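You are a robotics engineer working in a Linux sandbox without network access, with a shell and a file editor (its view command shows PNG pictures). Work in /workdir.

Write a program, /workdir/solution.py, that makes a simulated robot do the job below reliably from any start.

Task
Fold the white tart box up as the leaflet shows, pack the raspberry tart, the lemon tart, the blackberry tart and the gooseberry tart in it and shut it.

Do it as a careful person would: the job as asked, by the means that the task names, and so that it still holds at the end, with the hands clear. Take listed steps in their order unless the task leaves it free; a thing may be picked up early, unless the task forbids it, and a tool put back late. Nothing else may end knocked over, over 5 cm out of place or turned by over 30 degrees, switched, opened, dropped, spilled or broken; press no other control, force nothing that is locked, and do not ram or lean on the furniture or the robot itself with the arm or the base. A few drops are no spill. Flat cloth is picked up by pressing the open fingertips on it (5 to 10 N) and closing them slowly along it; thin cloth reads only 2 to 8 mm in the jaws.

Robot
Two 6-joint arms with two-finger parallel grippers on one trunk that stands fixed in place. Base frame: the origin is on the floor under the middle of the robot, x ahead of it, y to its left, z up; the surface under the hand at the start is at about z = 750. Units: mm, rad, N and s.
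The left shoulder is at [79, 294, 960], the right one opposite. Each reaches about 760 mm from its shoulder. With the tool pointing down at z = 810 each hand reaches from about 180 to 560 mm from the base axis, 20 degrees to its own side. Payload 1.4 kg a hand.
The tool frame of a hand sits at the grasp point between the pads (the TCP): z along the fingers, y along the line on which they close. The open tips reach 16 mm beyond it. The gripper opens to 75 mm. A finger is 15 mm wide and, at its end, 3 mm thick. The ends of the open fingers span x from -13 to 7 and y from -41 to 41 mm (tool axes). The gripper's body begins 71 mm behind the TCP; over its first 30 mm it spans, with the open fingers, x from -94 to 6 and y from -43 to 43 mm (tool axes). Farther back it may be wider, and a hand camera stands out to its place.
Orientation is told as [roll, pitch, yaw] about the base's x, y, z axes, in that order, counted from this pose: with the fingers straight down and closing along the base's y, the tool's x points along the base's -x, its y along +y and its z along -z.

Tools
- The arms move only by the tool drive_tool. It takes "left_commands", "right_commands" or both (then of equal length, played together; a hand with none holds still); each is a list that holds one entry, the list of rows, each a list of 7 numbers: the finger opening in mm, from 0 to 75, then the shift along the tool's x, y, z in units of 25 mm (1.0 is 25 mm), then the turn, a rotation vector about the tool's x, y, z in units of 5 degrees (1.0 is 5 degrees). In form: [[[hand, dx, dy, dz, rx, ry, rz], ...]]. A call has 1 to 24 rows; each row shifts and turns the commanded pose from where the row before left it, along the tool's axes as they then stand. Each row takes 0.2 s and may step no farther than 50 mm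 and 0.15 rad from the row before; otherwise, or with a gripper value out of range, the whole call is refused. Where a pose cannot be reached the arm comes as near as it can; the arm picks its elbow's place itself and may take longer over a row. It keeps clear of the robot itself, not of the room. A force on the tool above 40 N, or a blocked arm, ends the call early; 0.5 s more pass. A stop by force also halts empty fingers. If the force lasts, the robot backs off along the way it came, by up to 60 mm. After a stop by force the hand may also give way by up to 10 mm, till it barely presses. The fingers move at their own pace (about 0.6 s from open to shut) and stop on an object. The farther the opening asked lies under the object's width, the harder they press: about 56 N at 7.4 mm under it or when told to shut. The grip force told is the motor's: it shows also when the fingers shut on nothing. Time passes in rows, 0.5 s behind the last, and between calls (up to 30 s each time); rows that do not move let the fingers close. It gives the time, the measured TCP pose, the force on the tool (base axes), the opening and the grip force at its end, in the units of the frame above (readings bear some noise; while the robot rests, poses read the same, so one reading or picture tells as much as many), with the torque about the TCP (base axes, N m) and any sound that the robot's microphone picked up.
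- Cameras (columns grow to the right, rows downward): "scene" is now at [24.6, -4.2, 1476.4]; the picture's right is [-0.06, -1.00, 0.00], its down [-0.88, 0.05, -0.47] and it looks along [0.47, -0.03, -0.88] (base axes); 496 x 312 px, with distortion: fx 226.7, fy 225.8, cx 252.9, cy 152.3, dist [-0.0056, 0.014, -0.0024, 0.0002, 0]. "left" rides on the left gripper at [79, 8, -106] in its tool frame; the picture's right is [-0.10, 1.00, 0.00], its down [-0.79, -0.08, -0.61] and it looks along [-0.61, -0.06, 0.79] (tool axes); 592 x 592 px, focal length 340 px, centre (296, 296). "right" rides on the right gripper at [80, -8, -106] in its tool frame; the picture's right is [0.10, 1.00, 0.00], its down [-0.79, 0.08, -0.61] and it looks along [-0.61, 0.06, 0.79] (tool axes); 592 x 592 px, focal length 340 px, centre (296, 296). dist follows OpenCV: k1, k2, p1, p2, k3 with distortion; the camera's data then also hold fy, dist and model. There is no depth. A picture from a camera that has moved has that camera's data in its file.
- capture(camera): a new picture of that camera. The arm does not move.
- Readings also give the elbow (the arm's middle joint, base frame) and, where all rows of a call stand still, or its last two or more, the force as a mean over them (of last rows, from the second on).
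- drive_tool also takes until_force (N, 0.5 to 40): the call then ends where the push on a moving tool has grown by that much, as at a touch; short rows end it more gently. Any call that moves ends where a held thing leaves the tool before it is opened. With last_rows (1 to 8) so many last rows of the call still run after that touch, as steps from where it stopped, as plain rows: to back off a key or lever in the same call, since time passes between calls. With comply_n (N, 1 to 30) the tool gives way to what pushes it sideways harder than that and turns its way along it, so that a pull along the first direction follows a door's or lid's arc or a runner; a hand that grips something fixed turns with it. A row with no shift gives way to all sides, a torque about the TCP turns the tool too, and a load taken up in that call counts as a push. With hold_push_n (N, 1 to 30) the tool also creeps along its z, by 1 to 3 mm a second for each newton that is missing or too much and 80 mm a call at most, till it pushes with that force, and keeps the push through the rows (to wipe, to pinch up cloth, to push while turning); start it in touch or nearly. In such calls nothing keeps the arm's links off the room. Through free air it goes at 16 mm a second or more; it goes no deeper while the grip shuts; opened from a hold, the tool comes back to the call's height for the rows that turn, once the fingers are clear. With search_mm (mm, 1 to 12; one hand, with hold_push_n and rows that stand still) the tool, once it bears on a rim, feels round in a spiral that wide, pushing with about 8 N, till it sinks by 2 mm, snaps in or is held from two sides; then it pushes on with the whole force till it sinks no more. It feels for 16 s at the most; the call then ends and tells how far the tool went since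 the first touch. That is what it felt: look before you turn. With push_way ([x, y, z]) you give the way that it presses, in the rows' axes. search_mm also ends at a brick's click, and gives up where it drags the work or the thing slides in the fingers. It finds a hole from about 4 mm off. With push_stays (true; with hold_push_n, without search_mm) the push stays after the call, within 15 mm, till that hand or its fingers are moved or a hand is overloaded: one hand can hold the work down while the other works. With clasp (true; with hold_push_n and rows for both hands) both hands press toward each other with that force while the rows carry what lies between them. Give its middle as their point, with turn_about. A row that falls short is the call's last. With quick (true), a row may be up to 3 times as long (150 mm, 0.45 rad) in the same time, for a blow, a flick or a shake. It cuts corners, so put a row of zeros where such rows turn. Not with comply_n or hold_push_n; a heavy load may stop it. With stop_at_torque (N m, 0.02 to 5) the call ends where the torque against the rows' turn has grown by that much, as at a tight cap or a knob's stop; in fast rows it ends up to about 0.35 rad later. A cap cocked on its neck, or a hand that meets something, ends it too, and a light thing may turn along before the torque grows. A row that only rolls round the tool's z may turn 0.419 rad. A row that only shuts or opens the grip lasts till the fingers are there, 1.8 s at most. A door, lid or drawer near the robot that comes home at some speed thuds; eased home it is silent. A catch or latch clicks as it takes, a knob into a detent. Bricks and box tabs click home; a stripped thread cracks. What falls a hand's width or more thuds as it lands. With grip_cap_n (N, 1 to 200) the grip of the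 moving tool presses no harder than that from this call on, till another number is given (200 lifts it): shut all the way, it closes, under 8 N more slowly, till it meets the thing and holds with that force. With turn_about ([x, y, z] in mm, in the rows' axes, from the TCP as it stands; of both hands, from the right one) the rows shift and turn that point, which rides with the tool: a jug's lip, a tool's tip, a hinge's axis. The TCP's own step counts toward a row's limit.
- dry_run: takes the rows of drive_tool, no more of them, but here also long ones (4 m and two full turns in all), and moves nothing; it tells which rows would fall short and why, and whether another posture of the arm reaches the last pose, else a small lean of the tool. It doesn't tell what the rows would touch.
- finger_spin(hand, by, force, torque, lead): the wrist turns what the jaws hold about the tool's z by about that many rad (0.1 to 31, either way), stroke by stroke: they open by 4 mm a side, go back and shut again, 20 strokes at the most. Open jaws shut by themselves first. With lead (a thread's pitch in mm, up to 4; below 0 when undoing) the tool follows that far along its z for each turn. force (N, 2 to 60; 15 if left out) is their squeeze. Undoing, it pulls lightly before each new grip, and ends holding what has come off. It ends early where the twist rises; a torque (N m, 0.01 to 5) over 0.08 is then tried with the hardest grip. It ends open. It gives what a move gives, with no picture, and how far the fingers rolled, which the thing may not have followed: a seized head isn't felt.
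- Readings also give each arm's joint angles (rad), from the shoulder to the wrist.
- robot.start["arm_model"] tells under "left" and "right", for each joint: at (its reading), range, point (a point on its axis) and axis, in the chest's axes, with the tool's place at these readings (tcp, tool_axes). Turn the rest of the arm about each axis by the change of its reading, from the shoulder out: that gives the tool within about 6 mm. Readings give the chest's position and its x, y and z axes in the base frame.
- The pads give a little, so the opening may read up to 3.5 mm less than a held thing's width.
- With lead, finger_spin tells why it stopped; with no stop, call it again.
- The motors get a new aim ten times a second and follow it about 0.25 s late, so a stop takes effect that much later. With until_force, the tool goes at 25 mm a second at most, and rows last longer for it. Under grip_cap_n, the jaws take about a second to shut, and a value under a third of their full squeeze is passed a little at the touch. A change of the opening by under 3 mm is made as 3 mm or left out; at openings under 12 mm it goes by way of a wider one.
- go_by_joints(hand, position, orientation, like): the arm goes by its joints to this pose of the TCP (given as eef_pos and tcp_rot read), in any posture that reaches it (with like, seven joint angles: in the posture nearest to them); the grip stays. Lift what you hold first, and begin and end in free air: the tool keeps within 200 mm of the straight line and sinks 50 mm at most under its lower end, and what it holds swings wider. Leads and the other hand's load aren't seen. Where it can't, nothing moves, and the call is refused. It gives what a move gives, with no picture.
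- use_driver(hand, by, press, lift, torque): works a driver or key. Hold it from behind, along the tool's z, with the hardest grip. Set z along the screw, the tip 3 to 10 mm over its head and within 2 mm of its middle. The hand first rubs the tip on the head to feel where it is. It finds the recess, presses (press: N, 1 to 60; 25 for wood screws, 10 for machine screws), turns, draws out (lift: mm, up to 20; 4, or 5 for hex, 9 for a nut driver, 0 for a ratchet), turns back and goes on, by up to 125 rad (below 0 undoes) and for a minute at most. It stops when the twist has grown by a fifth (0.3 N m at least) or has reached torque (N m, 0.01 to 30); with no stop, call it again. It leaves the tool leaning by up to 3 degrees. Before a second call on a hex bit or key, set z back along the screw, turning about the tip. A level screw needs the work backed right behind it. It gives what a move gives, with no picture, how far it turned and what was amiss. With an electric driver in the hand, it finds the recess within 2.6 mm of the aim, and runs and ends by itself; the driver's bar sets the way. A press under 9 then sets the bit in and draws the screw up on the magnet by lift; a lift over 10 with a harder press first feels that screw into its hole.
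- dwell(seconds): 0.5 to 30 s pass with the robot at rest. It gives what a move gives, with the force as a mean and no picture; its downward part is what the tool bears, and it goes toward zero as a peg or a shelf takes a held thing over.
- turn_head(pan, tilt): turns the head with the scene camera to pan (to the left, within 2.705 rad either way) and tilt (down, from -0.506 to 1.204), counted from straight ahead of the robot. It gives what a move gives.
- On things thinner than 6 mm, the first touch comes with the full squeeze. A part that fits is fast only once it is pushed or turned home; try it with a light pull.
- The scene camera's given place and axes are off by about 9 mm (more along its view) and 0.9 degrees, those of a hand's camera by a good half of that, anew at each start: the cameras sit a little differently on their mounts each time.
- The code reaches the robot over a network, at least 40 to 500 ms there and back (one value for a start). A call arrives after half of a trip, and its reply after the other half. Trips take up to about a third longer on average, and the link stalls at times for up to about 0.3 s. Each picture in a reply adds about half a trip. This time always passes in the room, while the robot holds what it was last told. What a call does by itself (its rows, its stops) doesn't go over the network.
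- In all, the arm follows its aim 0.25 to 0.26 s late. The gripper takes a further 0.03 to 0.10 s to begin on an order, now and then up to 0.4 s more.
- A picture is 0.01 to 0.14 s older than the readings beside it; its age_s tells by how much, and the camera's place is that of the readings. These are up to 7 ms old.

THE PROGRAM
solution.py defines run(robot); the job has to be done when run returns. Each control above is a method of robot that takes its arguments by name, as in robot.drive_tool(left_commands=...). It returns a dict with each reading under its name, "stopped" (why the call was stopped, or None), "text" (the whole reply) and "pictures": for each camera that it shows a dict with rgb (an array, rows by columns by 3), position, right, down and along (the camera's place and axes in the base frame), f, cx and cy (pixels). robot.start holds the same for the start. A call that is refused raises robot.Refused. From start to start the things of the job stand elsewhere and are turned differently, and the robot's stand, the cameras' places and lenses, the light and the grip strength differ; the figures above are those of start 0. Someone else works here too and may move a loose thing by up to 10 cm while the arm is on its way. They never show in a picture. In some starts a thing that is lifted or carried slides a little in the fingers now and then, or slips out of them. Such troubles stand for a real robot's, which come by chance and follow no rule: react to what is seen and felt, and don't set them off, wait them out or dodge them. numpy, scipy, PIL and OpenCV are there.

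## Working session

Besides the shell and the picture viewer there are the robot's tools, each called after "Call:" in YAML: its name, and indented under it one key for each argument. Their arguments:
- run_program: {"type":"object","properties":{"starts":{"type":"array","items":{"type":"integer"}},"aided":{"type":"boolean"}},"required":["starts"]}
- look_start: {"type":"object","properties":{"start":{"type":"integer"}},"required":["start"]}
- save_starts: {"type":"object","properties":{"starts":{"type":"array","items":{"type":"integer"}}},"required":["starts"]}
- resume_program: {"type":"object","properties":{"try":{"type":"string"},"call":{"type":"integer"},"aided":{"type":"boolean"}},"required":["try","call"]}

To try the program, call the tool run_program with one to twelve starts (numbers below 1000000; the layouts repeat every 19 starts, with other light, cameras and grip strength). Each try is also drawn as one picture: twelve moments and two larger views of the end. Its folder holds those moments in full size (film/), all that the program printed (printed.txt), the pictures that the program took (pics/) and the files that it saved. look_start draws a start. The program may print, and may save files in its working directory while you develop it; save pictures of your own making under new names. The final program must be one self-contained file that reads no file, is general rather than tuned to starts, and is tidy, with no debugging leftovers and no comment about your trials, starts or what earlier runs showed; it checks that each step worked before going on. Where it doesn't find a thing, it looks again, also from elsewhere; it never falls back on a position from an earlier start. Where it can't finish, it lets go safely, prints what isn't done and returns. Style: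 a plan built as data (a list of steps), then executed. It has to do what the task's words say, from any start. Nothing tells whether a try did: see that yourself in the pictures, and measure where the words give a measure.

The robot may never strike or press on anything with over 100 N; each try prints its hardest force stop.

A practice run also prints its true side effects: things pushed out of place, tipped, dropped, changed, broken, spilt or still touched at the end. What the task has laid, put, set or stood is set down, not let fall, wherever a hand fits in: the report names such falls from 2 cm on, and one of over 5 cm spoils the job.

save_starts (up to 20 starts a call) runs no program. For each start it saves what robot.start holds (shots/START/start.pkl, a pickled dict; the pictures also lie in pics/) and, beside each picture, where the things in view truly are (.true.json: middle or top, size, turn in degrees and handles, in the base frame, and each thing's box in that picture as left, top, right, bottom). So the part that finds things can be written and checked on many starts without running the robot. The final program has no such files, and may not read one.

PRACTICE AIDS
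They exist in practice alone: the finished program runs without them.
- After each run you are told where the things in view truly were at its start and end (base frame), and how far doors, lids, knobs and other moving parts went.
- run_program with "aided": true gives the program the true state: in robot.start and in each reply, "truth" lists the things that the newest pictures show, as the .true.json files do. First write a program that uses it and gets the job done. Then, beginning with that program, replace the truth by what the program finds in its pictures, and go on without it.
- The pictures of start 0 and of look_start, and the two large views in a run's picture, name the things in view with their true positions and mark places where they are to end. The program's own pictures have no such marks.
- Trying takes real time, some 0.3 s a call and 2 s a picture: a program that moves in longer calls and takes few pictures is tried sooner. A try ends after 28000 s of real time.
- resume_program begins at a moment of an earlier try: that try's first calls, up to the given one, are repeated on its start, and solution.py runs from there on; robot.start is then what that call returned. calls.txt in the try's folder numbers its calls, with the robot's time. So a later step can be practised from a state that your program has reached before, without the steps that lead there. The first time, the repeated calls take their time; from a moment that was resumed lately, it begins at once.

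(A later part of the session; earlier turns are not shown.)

```bash
cd /workdir; wc -l fin/*
```

```text
   238 fin/1_chain.py
   137 fin/2_card.py
   324 fin/3_vision.py
   130 fin/4_room.py
   126 fin/5_arm.py
   283 fin/6_rig.py
   225 fin/7_holds.py
   789 fin/8_steps.py
    76 fin/9_plan.py
  2328 total
```

```bash
cd /workdir; cat fin/6_rig*
```

```text
# ---------------------------------------------------------------- moving and looking

# One way to do something: the hand, what speaks against it, its poses in the box frame, and the details.
Option = namedtuple("Option", "hand cost poses detail", defaults=[None])
BULK = np.array([(79, 0, -112, 21), (-78, -28, -80, 17), (-78, 28, -80, 17), (-10, -28, -80, 17), (-10, 28, -80, 17),
                 (-44, 0, -112, 31), (-44, 0, -166, 42), (1, -3, 12, 5), (1, 3, 12, 5)], float)
PARKED = {hand: Pose((230, y, 180), attitude(0), 75) for hand, y in zip(HANDS, (400, -400))}
AT_EASE = 20.0


def fill(start, path, speed, spin):
    """The path with so many more poses that no row is longer than speed (mm) or spin (degrees)."""
    poses = []
    for pose in path:
        push = np.linalg.norm(pose.push - start.push)
        length = max((np.linalg.norm(pose.tip - start.tip) + push) / speed, push / 4,
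                     np.degrees(np.linalg.norm(rotvec(start.rotation.T @ pose.rotation))) / spin)
        count = max(1, int(np.ceil(length - 1e-3)))
        poses += [start.toward(pose, (i + 1) / count) for i in range(count)]
        start = pose
    return poses


def joint_path(postures):
    def count(a, b):
        return int(np.abs((b - a) * [1, 1, 1, 0.55, 0.55, 0.5]).max() / 0.06) + 2

    return np.concatenate([np.linspace(a, b, count(a, b))[1:] for a, b in zip(postures, postures[1:])])


class Rig:
    """Moves the hands in the box frame, and keeps track of the box."""

    def __init__(self, robot):
        self.robot, self.reply = robot, robot.start
        self.arms = {hand: Arm(robot.start, hand) for hand in HANDS}
        self.box, self.shape, self.room = Frame(400, -100, 0), Shape({}), None
        self.eye, self.last_views, self.tints, self.clicks = None, {}, {}, 0
        self.sheet, self.tarts, self.packed, self.attempt = None, {}, {}, 0

    def all_tarts(self):
        """Where the tarts were last seen, in the base frame; the packed ones go with the box."""
        return self.tarts | {name: self.box.world(middle) for name, middle in self.packed.items()}

    def for_arm(self, hand, pose):
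        """A pose of the box frame as the arm's model has to take it."""
        return pose.seen_from(WORLD, self.box).but(shift=-self.arms[hand].offset)

    def in_box(self, hand, pose):
        return pose.but(shift=self.arms[hand].offset).seen_from(self.box, WORLD)

    def goal(self, hand):
        return self.in_box(hand, self.arms[hand].goal)

    def width(self, hand):
        return self.reply[hand + "_width"]

    def joints(self, hand):
        """The joints' angles, less what the hand's push has bent them by."""
        arm = self.arms[hand]
        q = arm.joints(self.reply)
        return q - arm.chain.effort(q, arm.goal.push) * Chain.HIDDEN_GIVE

    def where(self, hand):
        """The pose that the hand has got to."""
        return self.in_box(hand, self.arms[hand].pose_at(self.joints(hand), self.width(hand)))

    def lag(self, hand):
        """How far the finger tips are held back from their goal."""
        return np.linalg.norm(self.where(hand).tip - self.goal(hand).tip)

    def call(self, control, **arguments):
        try:
            self.reply = {**self.reply, **getattr(self.robot, control)(**arguments)}
        except self.robot.Refused as refusal:
            raise Trouble(f"{control} was refused: {refusal}") from refusal
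        self.clicks += sum(line.count("click") for line in self.reply["text"].split("\n") if line.startswith("heard"))

    def pause(self, seconds):
        self.call("dwell", seconds=seconds)

    def go(self, hand, *path, speed=35.0, spin=6.5, rest=0, cap=None):
        """Takes a hand through poses; it rests for so many rows at the end. cap limits the grip from now on."""
        arm = self.arms[hand]
        poses = fill(arm.goal, [self.for_arm(hand, pose) for pose in path], speed, spin)
        rows = arm.rows_for(poses + poses[-1:] * rest)
        while rows:
            extra, arm.cap = ({}, arm.cap) if cap in (None, arm.cap) else ({"grip_cap_n": cap}, cap)
            before = self.reply
            self.call("drive_tool", **{hand + "_commands": [[row for row, _ in rows[:24]]]}, **extra)
            stop = self.reply["stopped"]
            short = re.search(rf"{hand} hand out of reach(?:.*short by ([\d.]+) mm and ([\d.]+) rad)?", self.reply["text"])
            done = int(re.search(r"row (\d+)", stop)[1]) if stop and "row" in stop else min(len(rows), 24)
            (arm.q, arm.lead, arm.sent, arm.goal), rows = rows[done - 1][1], rows[done:]
            if stop:
                self.restore(OTHER[hand], before)
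            if stop or short:
                with suppress(Trouble):
                    self.call("go_by_joints", hand=hand, position=list(self.reply[hand + "_eef_pos"]),
                              orientation=list(self.reply[hand + "_tcp_rot"]), like=list(self.reply[hand + "_joint angles"]))
                arm.take_over(self.reply, arm.goal.width)
                if stop and (arm.holding or "left the tool" not in stop):
                    raise Trouble(stop)
                if short and not (short[1] and float(short[1]) < 4 and float(short[2]) < 0.1):
                    raise Trouble(f"the {hand} arm is in the robot's own way")
                rows = arm.rows_for([state[-1] for _, state in rows] or poses[-1:] * bool(stop))
            if arm.holding and self.width(hand) < 0.8:
                raise Trouble(f"the {hand} hand has lost its hold")

    def restore(self, hand, before):
        """A stop leaves the resting hand slack as well; if it was pressing, it presses again."""
        arm, goal = self.arms[hand], self.goal(hand)
        arm.take_over(before, goal.width)
        if goal.push.any():
            self.go(hand, goal)

    def settle(self, hand, axes=(1, 1, 0), within=1.5):
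        """Shifts the command until the tips rest at their goal despite the joints' friction."""
        arm = self.arms[hand]
        for _ in range(2):
            miss = (self.goal(hand).tip - self.where(hand).tip) * axes
            if np.linalg.norm(miss) > within:
                arm.trim = np.clip(arm.trim + 0.7 * self.box.rotation @ miss, -12, 12)
                self.go(hand, self.goal(hand))

    def clearance(self, hand, postures, width):
        """How clear the arm stays of everything on a way through these postures; its ends may come nearer."""
        other = self.arms[OTHER[hand]]
        balls = self.arms[hand].balls(postures, width)
        near = self.shape.gap(np.concatenate([self.box.local(balls[..., :3]), balls[..., 3:]], -1))
        near = np.minimum(near, self.room.gap(balls)) if self.room else near
        far = np.minimum(gap_between(balls, other.balls(other.q, other.goal.width)), body_gap(balls[:, :-7])) - 12
        steps = np.arange(len(postures))
        return (np.minimum(near, far) + np.maximum(0, 20 - 6 * np.minimum(steps, steps[::-1]))).min()

    def travel(self, hand, pose):
        """Takes a hand through free air, by the shortest of several ways that keeps clear of everything."""
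        arm = self.arms[hand]
        last = arm.solve(self.for_arm(hand, pose))
        if last is None:
            raise Trouble(f"the {hand} hand cannot reach far enough")
        if np.abs(last - arm.q).max() > 0.5:
            arm.offset, arm.trim = np.zeros(3), np.zeros(3)

        def exits(end, q):
            raised = [arm.solve(end.back(back).but(shift=EZ * up), q)
                      for back, up in ((0, 40), (40, 0), (0, 90), (50, 50), (90, 0))]
            return [[q]] + [[q, high] for high in raised if high is not None and arm.chain.room(high) > 0.03]

        ways = []
        for out, home in product(exits(arm.goal, arm.q), exits(self.for_arm(hand, pose), last)):
            middles = [(out[-1] + home[-1]) / 2 - np.array([0, 0.8, 0.3, -1.1, 0, 0]) * rise for rise in (0.2, 0.45)]
            ways += [joint_path(out + middle + home[::-1])
                     for middle in [[]] + [[q] for q in middles if arm.chain.room(q) > 0.04]]
        best, widest = None, -np.inf
        for way in sorted(ways, key=len):
            gap = self.clearance(hand, way, max(arm.goal.width, pose.width))
            best, widest = (way, gap) if gap > widest + 1 else (best, widest)
            if widest > 18:
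                break
        self.note_gap(hand, widest)
        path = [self.in_box(hand, arm.pose_at(q, arm.goal.width if i < 2 else pose.width)) for i, q in enumerate(best)]
        self.go(hand, *path[:-1], pose, speed=42, spin=8)

    def note_gap(self, hand, gap):
        pass

    def is_parked(self, hand):
        return np.linalg.norm(self.arms[hand].goal.tip - PARKED[hand].tip) < 15

    def park(self, *hands):
        for hand in hands:
            if not self.is_parked(hand):
                self.travel(hand, PARKED[hand].seen_from(self.box, WORLD))

    def comfort(self, places, options, margin=15):
        """For each place of the box and each option, the least room (mm, or half degrees) left to the arm."""
        count = max(len(option.poses) for option in options)
        paths = [(option.poses + option.poses[-1:] * count)[:count] for option in options]
        tips = np.array([[pose.tip for pose in path] for path in paths])
        rotations = np.array([[pose.rotation for pose in path] for path in paths])
        bulk = np.tile(BULK, tips.shape[:2] + (1, 1))
        bulk[..., -2:, 1] += np.multiply.outer([[pose.width for pose in path] for path in paths], [-0.5, 0.5])
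        result = np.empty((len(places), len(options)))
        for hand, arm in self.arms.items():
            own = np.array([option.hand == hand for option in options])
            for i, place in enumerate(places if own.any() else []):
                rotation = place.rotation @ rotations[own]
                position = place.world(tips[own]) - rotation @ TIP
                balls = bulk[own]
                balls[..., :3] = position[..., None, :] + balls[..., :3] @ np.swapaxes(rotation, -1, -2)
                room = 2 * np.degrees(arm.chain.room(arm.chain.postures(position, rotation) - arm.errors[:6]))
                result[i, own] = np.min([room, body_gap(balls) - 30, self.room.gap(balls) - margin], (0, 2))
        return result

    def worth(self, places, options, margin=15):
        """How good the options are at each place. A new attempt weighs them a little differently."""
        whims = [min(self.attempt, 2) * np.sin(99 * self.attempt * (option.poses[0].rotation @ [1, 2, 3]).sum()) ** 2
                 for option in options]
        costs = np.array([option.cost for option in options]) + 2 * np.array(whims)
        return np.minimum(self.comfort(places, options, margin), AT_EASE) - costs

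    def view(self, camera):
        """A new picture, with its camera where the calibration has it and the arms masked."""
        self.call("capture", camera=camera)
        view = View(self.reply["pictures"][camera])
        for hand, arm in self.arms.items():
            if hand == camera:
                view.pose = arm.camera_on(*arm.true_pose(self.joints(hand)), arm.errors)
                view.hide(arm.balls(self.joints(hand), self.width(hand))[:22] + [0, 0, 0, 1.5])
                view.hide(np.r_[self.arms[hand].true_pose(self.joints(hand))[0], 0.8 * self.width(hand) * arm.holding][None])
                view.hidden[450:] = True
                self.last_views[hand] = copy(view)
        view.pose = self.eye if camera == "scene" and self.eye else view.pose
        for hand in set(HANDS) - {camera}:
            view.hide(self.arms[hand].cover(self.joints(hand), self.width(hand)))
        view.grade(self.room.is_wood if self.room else before_robot, self.tints.get(camera))
        return view

    def sight(self, hand, reach=25, swing=6, unsure=None):
        """Finds the box, and the unsure creases' angles, in a hand's picture; corrects the hand by it."""
        view, arm = self.view(hand), self.arms[hand]
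        fit = locate(view, self.box, self.shape, reach, swing, unsure or {})
        tip = WORLD.world(arm.pose_at(self.joints(hand), 0).tip)
        arm.offset = fit.pose[0] + fit.pose[1] @ view.pose[1].T @ (tip - view.pose[0]) - tip
        self.box, self.shape = fit.box, fit.shape

    def glance(self, hand, reach=15, swing=4):
        """A sighting from nearby, where too little may show to trust its angles; gives the shape seen, if any."""
        known = self.shape
        with suppress(Trouble):
            self.sight(hand, reach, swing)
            seen, self.shape = self.shape, known
            return seen
        return None

    def vantages(self, hand, unsure):
        """Poses from which this hand's camera can measure the unsure creases, each with the doubt that it leaves."""
        target = np.mean([self.shape.point(name, PANELS[name].hinge) for name in unsure] + [np.zeros(3)], 0)
        options, arm, rated = [], self.arms[hand], []
        for yaw, (lean, slant), far in product(range(0, 360, 30), ((-10, 40), (5, 22), (10, 35), (30, 20)), (310, 400)):
            rotation = attitude(yaw, lean)
            pose = Pose(target - rotation @ (far * np.array([-sin(slant), 0, cos(slant)]) + CAMERA), rotation, 75)
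            if self.shape.gap(pose.balls()) > 25:
                options.append(Option(hand, 0, [pose]))
        for option, comfort in zip(options, self.comfort([self.box], options)[0]):
            if comfort > 8:
                view, pose = copy(self.last_views[hand]), option.poses[0].seen_from(WORLD, self.box)
                view.pose = arm.camera_on(WORLD.world(pose.tip) - pose.rotation @ TIP, pose.rotation, arm.errors)
                view.back(self.room.is_wood)
                view.dark = view.hidden
                doubts, length = Fit(view, self.box, self.shape, [30, 30, 8], dict.fromkeys(unsure, 10.0)).foresee()
                cost = doubts[2:].sum() + doubts[:2].sum() / 4 + 1500 / (length + 1)
                rated.append(Option(hand, cost + np.linalg.norm(pose.tip - arm.goal.tip) / 400, option.poses, view))
        return [option._replace(cost=option.cost + ambiguity(option.detail, self.box, self.shape, unsure))
                for option in sorted(rated, key=lambda option: option.cost)[:12]]

    def inspect(self, unsure, reach=45, swing=12):
        """Measures the box's place and creases from a good viewpoint; tries another if that shows too little."""
        options = sorted((option for hand in HANDS for option in self.vantages(hand, unsure)),
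                         key=lambda option: option.cost)
        for hand, _, (pose,), _ in options[:1] + options[3:4]:
            self.park(OTHER[hand])
            self.travel(hand, pose)
            with suppress(Trouble):
                return self.sight(hand, reach, swing, unsure)
        self.survey(unsure)

    def survey(self, unsure=None, reach=140, swing=35):
        """Finds the box and maps the table with the head's camera, with both hands out of the way."""
        self.park(*HANDS)
        view = self.view("scene")
        fit = locate(view, self.box, self.shape, reach, swing, unsure or {})
        self.box, self.room = fit.box, Room(view, fit.box, fit.shape)
        self.shape = self.shape.but({name: fit.shape[name] for name in unsure or ()})
        if self.sheet is not None:
            self.sheet = self.room.sort_things(self.sheet, self.tarts.values())
        return view


def before_robot(points):
    """A part of the room that is likely to be table."""
    return (np.abs(points[..., 0] - 440) < 120) & (np.abs(points[..., 1] + 180) < 280)
```

```bash
cd /workdir; cat fin/7_holds*; cat fin/9_plan*
```

```text
# ---------------------------------------------------------------- holding and placing the box

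GRIP_DEPTH = 27
ON_TABLE = np.array([(x, y, 0) for x, y in oblong(-90, 90, -120, 120)])
BASE = np.array([(x, y, 0) for x, y in oblong(-75, 75, -90, 70)])


class Grip:
    """A hold on a panel's faces: where along its crease, how far from it, the fingers' lean and which way round."""

    def __init__(self, name, along, depth, lean, flip):
        panel = PANELS[name]
        self.name, self.along, self.depth, self.lean, self.flip = name, along, depth, lean, flip
        self.tip = panel.hinge + panel.axis * along + panel.out * depth
        ahead, across = -panel.out * cos(lean) - panel.axis * sin(lean), EZ * flip
        self.rotation = np.c_[np.cross(across, ahead), across, ahead]

    def on(self, shape, width=0, press=0):
        return Pose(shape.point(self.name, self.tip), shape.places[self.name][0] @ self.rotation, width, -press * EZ)

    def around(self, shape, held, width):
        """Open jaws that stand as for the shape held, but with the panel as it is between them."""
        panel = PANELS[self.name]
        middle = self.tip + panel.out * (panel.length - self.depth) / 2
        return self.on(held, width).but(shift=shape.point(self.name, middle) - held.point(self.name, middle))


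def grips(name, alongs, leans, depth=GRIP_DEPTH):
    return [Grip(name, along, depth, lean, flip) for along, lean, flip in product(alongs, leans, (1, -1))]


def blend(first, last, share):
    return Shape({name: first[name] + (last[name] - first[name]) * share for name in PANELS})


def lid_laid_flat(shape):
    return shape.but(dict.fromkeys(HINGES, 0))


def grip_options(shape, candidates, stages, width, cost=0.0, hand="right"):
    """Ways to take a panel and lead it through the stages; each has the poses to come, to hold and to leave."""
    name = candidates[0].name
    paths = []
    for grip in candidates:
        around = grip.around(shape, stages[0], width)
        paths.append([around.back(55), around] + [grip.on(stage) for stage in stages] + [grip.on(stages[-1], 34).back(45)])
    balls = np.array([[pose.balls() for pose in path] for path in paths])
    coming = np.minimum(shape.gap(balls[:, :2]).min(1), shape.gap((balls[:, 0] + 2 * balls[:, 1]) / 3))
    holding = np.min([stage.gap(balls[:, 2 + i], family(name)) for i, stage in enumerate(stages)], 0)
    return [Option(hand, cost + abs(grip.lean) % 90 / 25 + abs(grip.along) / 40 + max(0, 10 - before) + 2 * max(0, 3 - after),
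                   path, (grip, stages))
            for grip, path, before, after in zip(candidates, paths, coming, holding) if before > 2 and after > -3]


def choose(rig, options, places=None):
    if not options:
        raise Trouble("there is no room for the hand")
    return options[rig.worth(places or [rig.box], options).min(0).argmax()]


def take(rig, option):
    """Takes hold of a panel, and checks that the card is in the jaws."""
    hand, grip, (hover, around, held), planned = option.hand, option.detail[0], option.poses[:3], rig.shape
    rig.travel(hand, hover)
    glimpse = rig.glance(hand, 25, 6) or planned
    seen = planned.but({name: glimpse[name] for name in HINGES})
    rig.arms[hand].offset = rig.arms[hand].offset - rig.box.rotation @ (grip.on(seen).tip - grip.on(planned).tip)
    rig.go(hand, hover, around, speed=10)
    rig.go(hand, around.but(width=20), around.but(width=20), around.toward(held, 0.3).but(width=14),
           around.toward(held, 0.6).but(width=0), held, speed=8, rest=4, cap=200)
    for squeeze in (45, 34):
        if rig.reply[hand + "_gripper_force"] < 30:
            rig.go(hand, held, rest=3, cap=squeeze)
    if not 1.0 < rig.width(hand) < 6.0:
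        raise Trouble(f"the {grip.name} is not in the jaws")
    rig.arms[hand].holding = True


def leave(rig, hand, pose, width=40):
    rig.go(hand, pose, speed=15)
    rig.arms[hand].holding = False
    rig.go(hand, pose.but(width=14), pose.but(width=width), pose.but(width=width), pose.but(width=width).back(55), speed=15)


def lead(rig, hand, grip, first, last, step, press=0):
    """Turns the panel in the jaws from one shape of the card to another."""
    count = int(abs(last[grip.name] - first[grip.name]) / step) + 2
    rig.go(hand, *(grip.on(blend(first, last, share), press=press) for share in np.linspace(0, 1, count)), speed=15)


def between(first, last, share):
    return Frame(*(first.values + (last.values - first.values) * share))


def carry(rig, hand, place):
    """Slides the box to a place by the wall that is in the jaws."""
    if place.distance(rig.box) > 1:
        held = rig.goal(hand).but(push=np.zeros(3))
        path = [held.seen_from(rig.box, between(rig.box, place, share)) for share in np.linspace(0.2, 1, 5)]
        rig.go(hand, *path, speed=12, spin=3, rest=1)
        rig.box = place


def free_space(rig, places, ground):
    """How clear of other things the card lies at each place, and how far these points of it are on the table."""
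    points = np.r_[rig.shape.edges()[0][::4], lid_laid_flat(rig.shape).edges()[0][2::4]]
    balls = np.array([np.c_[place.world(points), np.zeros(len(points))] for place in places])
    depth = rig.room.depth[rig.room.cells(np.array([place.world(ground) for place in places]))].min(1)
    return np.min([rig.room.gap(balls) - 8, body_gap(balls), depth], 0)


def best_place(rig, demands, hint, pull=0.02, ground=ON_TABLE):
    """A place for the box at which each list of options has a good one: where it is, or else near the hint."""
    if not all(demands):
        raise Trouble("there is no room for the hand")
    hint = Frame(*hint)
    places = [Frame(*(hint.values + change))
              for change in product(spread_of(120, 15), spread_of(175, 25), spread_of(40, 8))]
    halfway = free_space(rig, [between(rig.box, place, 0.5) for place in places], ground)
    space = np.minimum(free_space(rig, places, ground), halfway + 8)
    losses = pull * np.array([place.distance(hint) for place in places]) + np.maximum(0, 12 - space) * np.where(space < 0, 3, 1)

    def worth(place):
        worths = [rig.worth([place], options).max() for options in demands]
        return min(worths) + 0.1 * (np.mean(worths) - min(worths))

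    bound = min(AT_EASE - min(option.cost for option in options) for options in demands)
    off_table = max(0, -rig.room.depth[rig.room.cells(rig.box.world(ground))].min())
    best, top = rig.box, worth(rig.box) - pull * rig.box.distance(hint) - 3 * off_table + 5
    for i in np.argsort(losses)[:1500]:
        if bound - losses[i] <= top:
            break
        if (score := worth(places[i]) - losses[i]) > top:
            best, top = places[i], score
    return best


def side_options(rig, sides, leans=range(-40, 41, 20)):
    """Ways to take the box by a side wall that stands."""
    depth, options = GRIP_DEPTH + 8 * bool(rig.packed), []
    for side in sides:
        if rig.shape[side] > 30:
            options += grip_options(rig.shape, grips(side, (-45, -20, 0, 20, 45), leans, depth),
                                    [rig.shape.but({side: 90})], 56, abs(rig.shape[side] - 90) / 10)
    return options


def let_side_go(rig, hand, grip):
    """Opens the jaws on a side wall while they follow it to where it springs."""
    if rig.shape[grip.name] > 70:
        return leave(rig, hand, grip.on(rig.shape))
    rig.arms[hand].holding = False
    held, around = rig.goal(hand), grip.around(rig.shape, rig.shape.but({grip.name: 90}), 50)
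    rig.go(hand, *(held.toward(around, share).but(width=width) for share, width in ((0.3, 0), (0.6, 6), (0.9, 10), (1, 14))),
           around, around, around.back(45), speed=15)


def bring(rig, place):
    """Moves the box to a place, with a new hold on the way if need be."""
    for _ in range(3):
        if place.distance(rig.box) < 20:
            return
        options = side_options(rig, SIDES)
        options += [option._replace(hand="left", cost=option.cost + 6) for option in options]
        for share in (1, 0.65, 0.35):
            goal = between(rig.box, place, share)
            option = choose(rig, options, [rig.box, goal])
            if rig.comfort([rig.box, goal], [option]).min() > 4:
                break
        rig.park(OTHER[option.hand])
        take(rig, option)
        carry(rig, option.hand, goal)
        let_side_go(rig, option.hand, option.detail[0])
        rig.glance(option.hand, 40, 10)


def arrange(rig, demands, hint, pull=0.02, ground=ON_TABLE):
    bring(rig, best_place(rig, demands, hint, pull, ground))


def take_side_to(rig, options, hint, pull=0.02):
    """Takes a side wall and slides the box by it to where the option goes well; gives that option."""
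    place = best_place(rig, [options], hint, pull)
    there = rig.worth([place], options)[0]
    here = rig.worth([rig.box], [option._replace(poses=option.poses[:3]) for option in options])[0]
    if np.minimum(here, there).max() < min(there.max() - 4, 8):
        bring(rig, place)
        here = rig.worth([rig.box], [option._replace(poses=option.poses[:3]) for option in options])[0]
    option = options[np.minimum(here, there).argmax()]
    rig.park(OTHER[option.hand])
    take(rig, option)
    carry(rig, option.hand, place)
    return option


def arm_balls(rig, option):
    """The balls of an arm at each pose of an option."""
    arm, poses = rig.arms[option.hand], [pose.seen_from(WORLD, rig.box) for pose in option.poses]
    rotations = np.array([pose.rotation for pose in poses])
    q = arm.chain.postures(WORLD.world([pose.tip for pose in poses]) - rotations @ TIP, rotations)
    return arm.balls(q - arm.errors[:6], max(pose.width for pose in poses))


def beside(rig, options, busy, part=slice(None)):
    """The best option among those that stay clear of the other arm, which goes through the option busy."""
    theirs = arm_balls(rig, busy).reshape(-1, 4)
    gaps = [gap_between(arm_balls(rig, option)[part], theirs).min() - 25 for option in options]
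    scores = np.min([rig.comfort([rig.box], options)[0], gaps, np.full(len(options), AT_EASE)], 0)
    return options[(scores - [option.cost for option in options]).argmax()]


def pin(rig, option, force):
    """Holds the card down with the finger tips."""
    hover, spot = option.poses
    if np.linalg.norm(rig.goal(option.hand).tip - spot.tip) > 12 or not rig.goal(option.hand).push.any():
        unpin(rig, option.hand)
        rig.travel(option.hand, hover)
        rig.go(option.hand, spot.but(shift=15 * EZ), speed=15)
        rig.go(option.hand, spot, spot.but(push=-force * EZ), speed=6, rest=1)


def unpin(rig, hand, lift=45):
    if rig.goal(hand).push.any():
        pose = rig.goal(hand).but(push=np.zeros(3))
        rig.go(hand, pose, pose.but(shift=lift * EZ), speed=12)
# ---------------------------------------------------------------- the plan

# wanted: the least angles that creases must keep for the step to count; moved: the creases that it may leave anywhere.
Step = namedtuple("Step", "name action arguments wanted moved", defaults=[(), {}, ()])
EARS = ("far front ear", "far back ear", "near back ear", "near front ear")
PLAN = [
    Step("find the blank and the tarts", find_things),
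    Step("learn the arms' errors", calibrate),
    Step("stand one side up", stand_sides, (1,), moved=SIDES),
    Step("stand the other side up", stand_sides, (2,), moved=SIDES),
    Step("turn the four ears in", fold_ears, (EARS,), dict.fromkeys(EARS, 60)),
    Step("raise the front wall", tip_box, ("front wall", 78, 96, 35, (390, -275, 5)), {"front wall": 24}),
    Step("lock the inner wall", hem, moved=("front wall", "wall top", "inner wall")),
    Step("raise the back wall", raise_back_wall, (), {"back wall": 18}),
    *(Step(f"start the {name}", start_wing, (name,), {name: 48}) for name in WINGS),
    *(Step(f"press the {name} in", press_wing, (name,), {name: 92}, HINGES) for name in WINGS),
    Step("raise the back wall again", raise_back_wall, (), {"back wall": 18}),
    Step("fold the flap in", fold_flap, ("flap", 96, SHUTTING_PLACE), {"flap": 44}),
    Step("set the box ready", make_ready),
    *(Step(f"pack the {name} tart", pack, (name,)) for name in FILLINGS),
    Step("see that all four are in", check_tarts),
    Step("shut the lid", shut_lid, (), {"back wall": 80, "lid": 84, "flap": 80}),
]


def let_go(rig):
    """Opens the hands where they are and draws them back into free air."""
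    for hand, arm in rig.arms.items():
        arm.holding = False
        if not rig.is_parked(hand):
            with suppress(Trouble):
                pose = rig.where(hand)
                wide = pose.but(width=min(max(pose.width + 14, 60), 75))
                rig.go(hand, pose.but(width=pose.width + 14), wide, rest=3, cap=200)
                rig.go(hand, wide.back(45), wide.back(45).but(shift=25 * EZ), speed=10)


def recover(rig, step):
    """Lets go and looks how things stand; says whether that has become clear."""
    let_go(rig)
    names = [name for name in (*step.wanted, *step.moved) if name not in SIDES + EARS or rig.shape[name] < 77]
    unsure = {name: (-22 if name in EARS else 0, 102) for name in names}
    with suppress(Trouble):
        if rig.tints:
            rig.survey(unsure)
            rig.inspect(unsure, 20, 6)
        return True
    return False


def carry_out(rig, step):
    """Tries a step until it is seen to have worked; says whether it has."""
    for attempt in range(5):
        rig.attempt = attempt
        try:
            step.action(rig, *step.arguments)
        except Trouble as trouble:
            print(f"{step.name}: {trouble}")
            if not (recover(rig, step) and step.wanted):
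                continue
        if all(rig.shape[name] >= least - 2 * attempt for name, least in step.wanted.items()):
            return True
    return False


def run(robot):
    rig = Rig(robot)
    for i, step in enumerate(PLAN):
        if not carry_out(rig, step):
            let_go(rig)
            print("Not done:", "; ".join(rest.name for rest in PLAN[i:]))
            break
    else:
        print("The box is folded, packed and shut.")
    with suppress(Trouble):
        rig.park(*HANDS)
```

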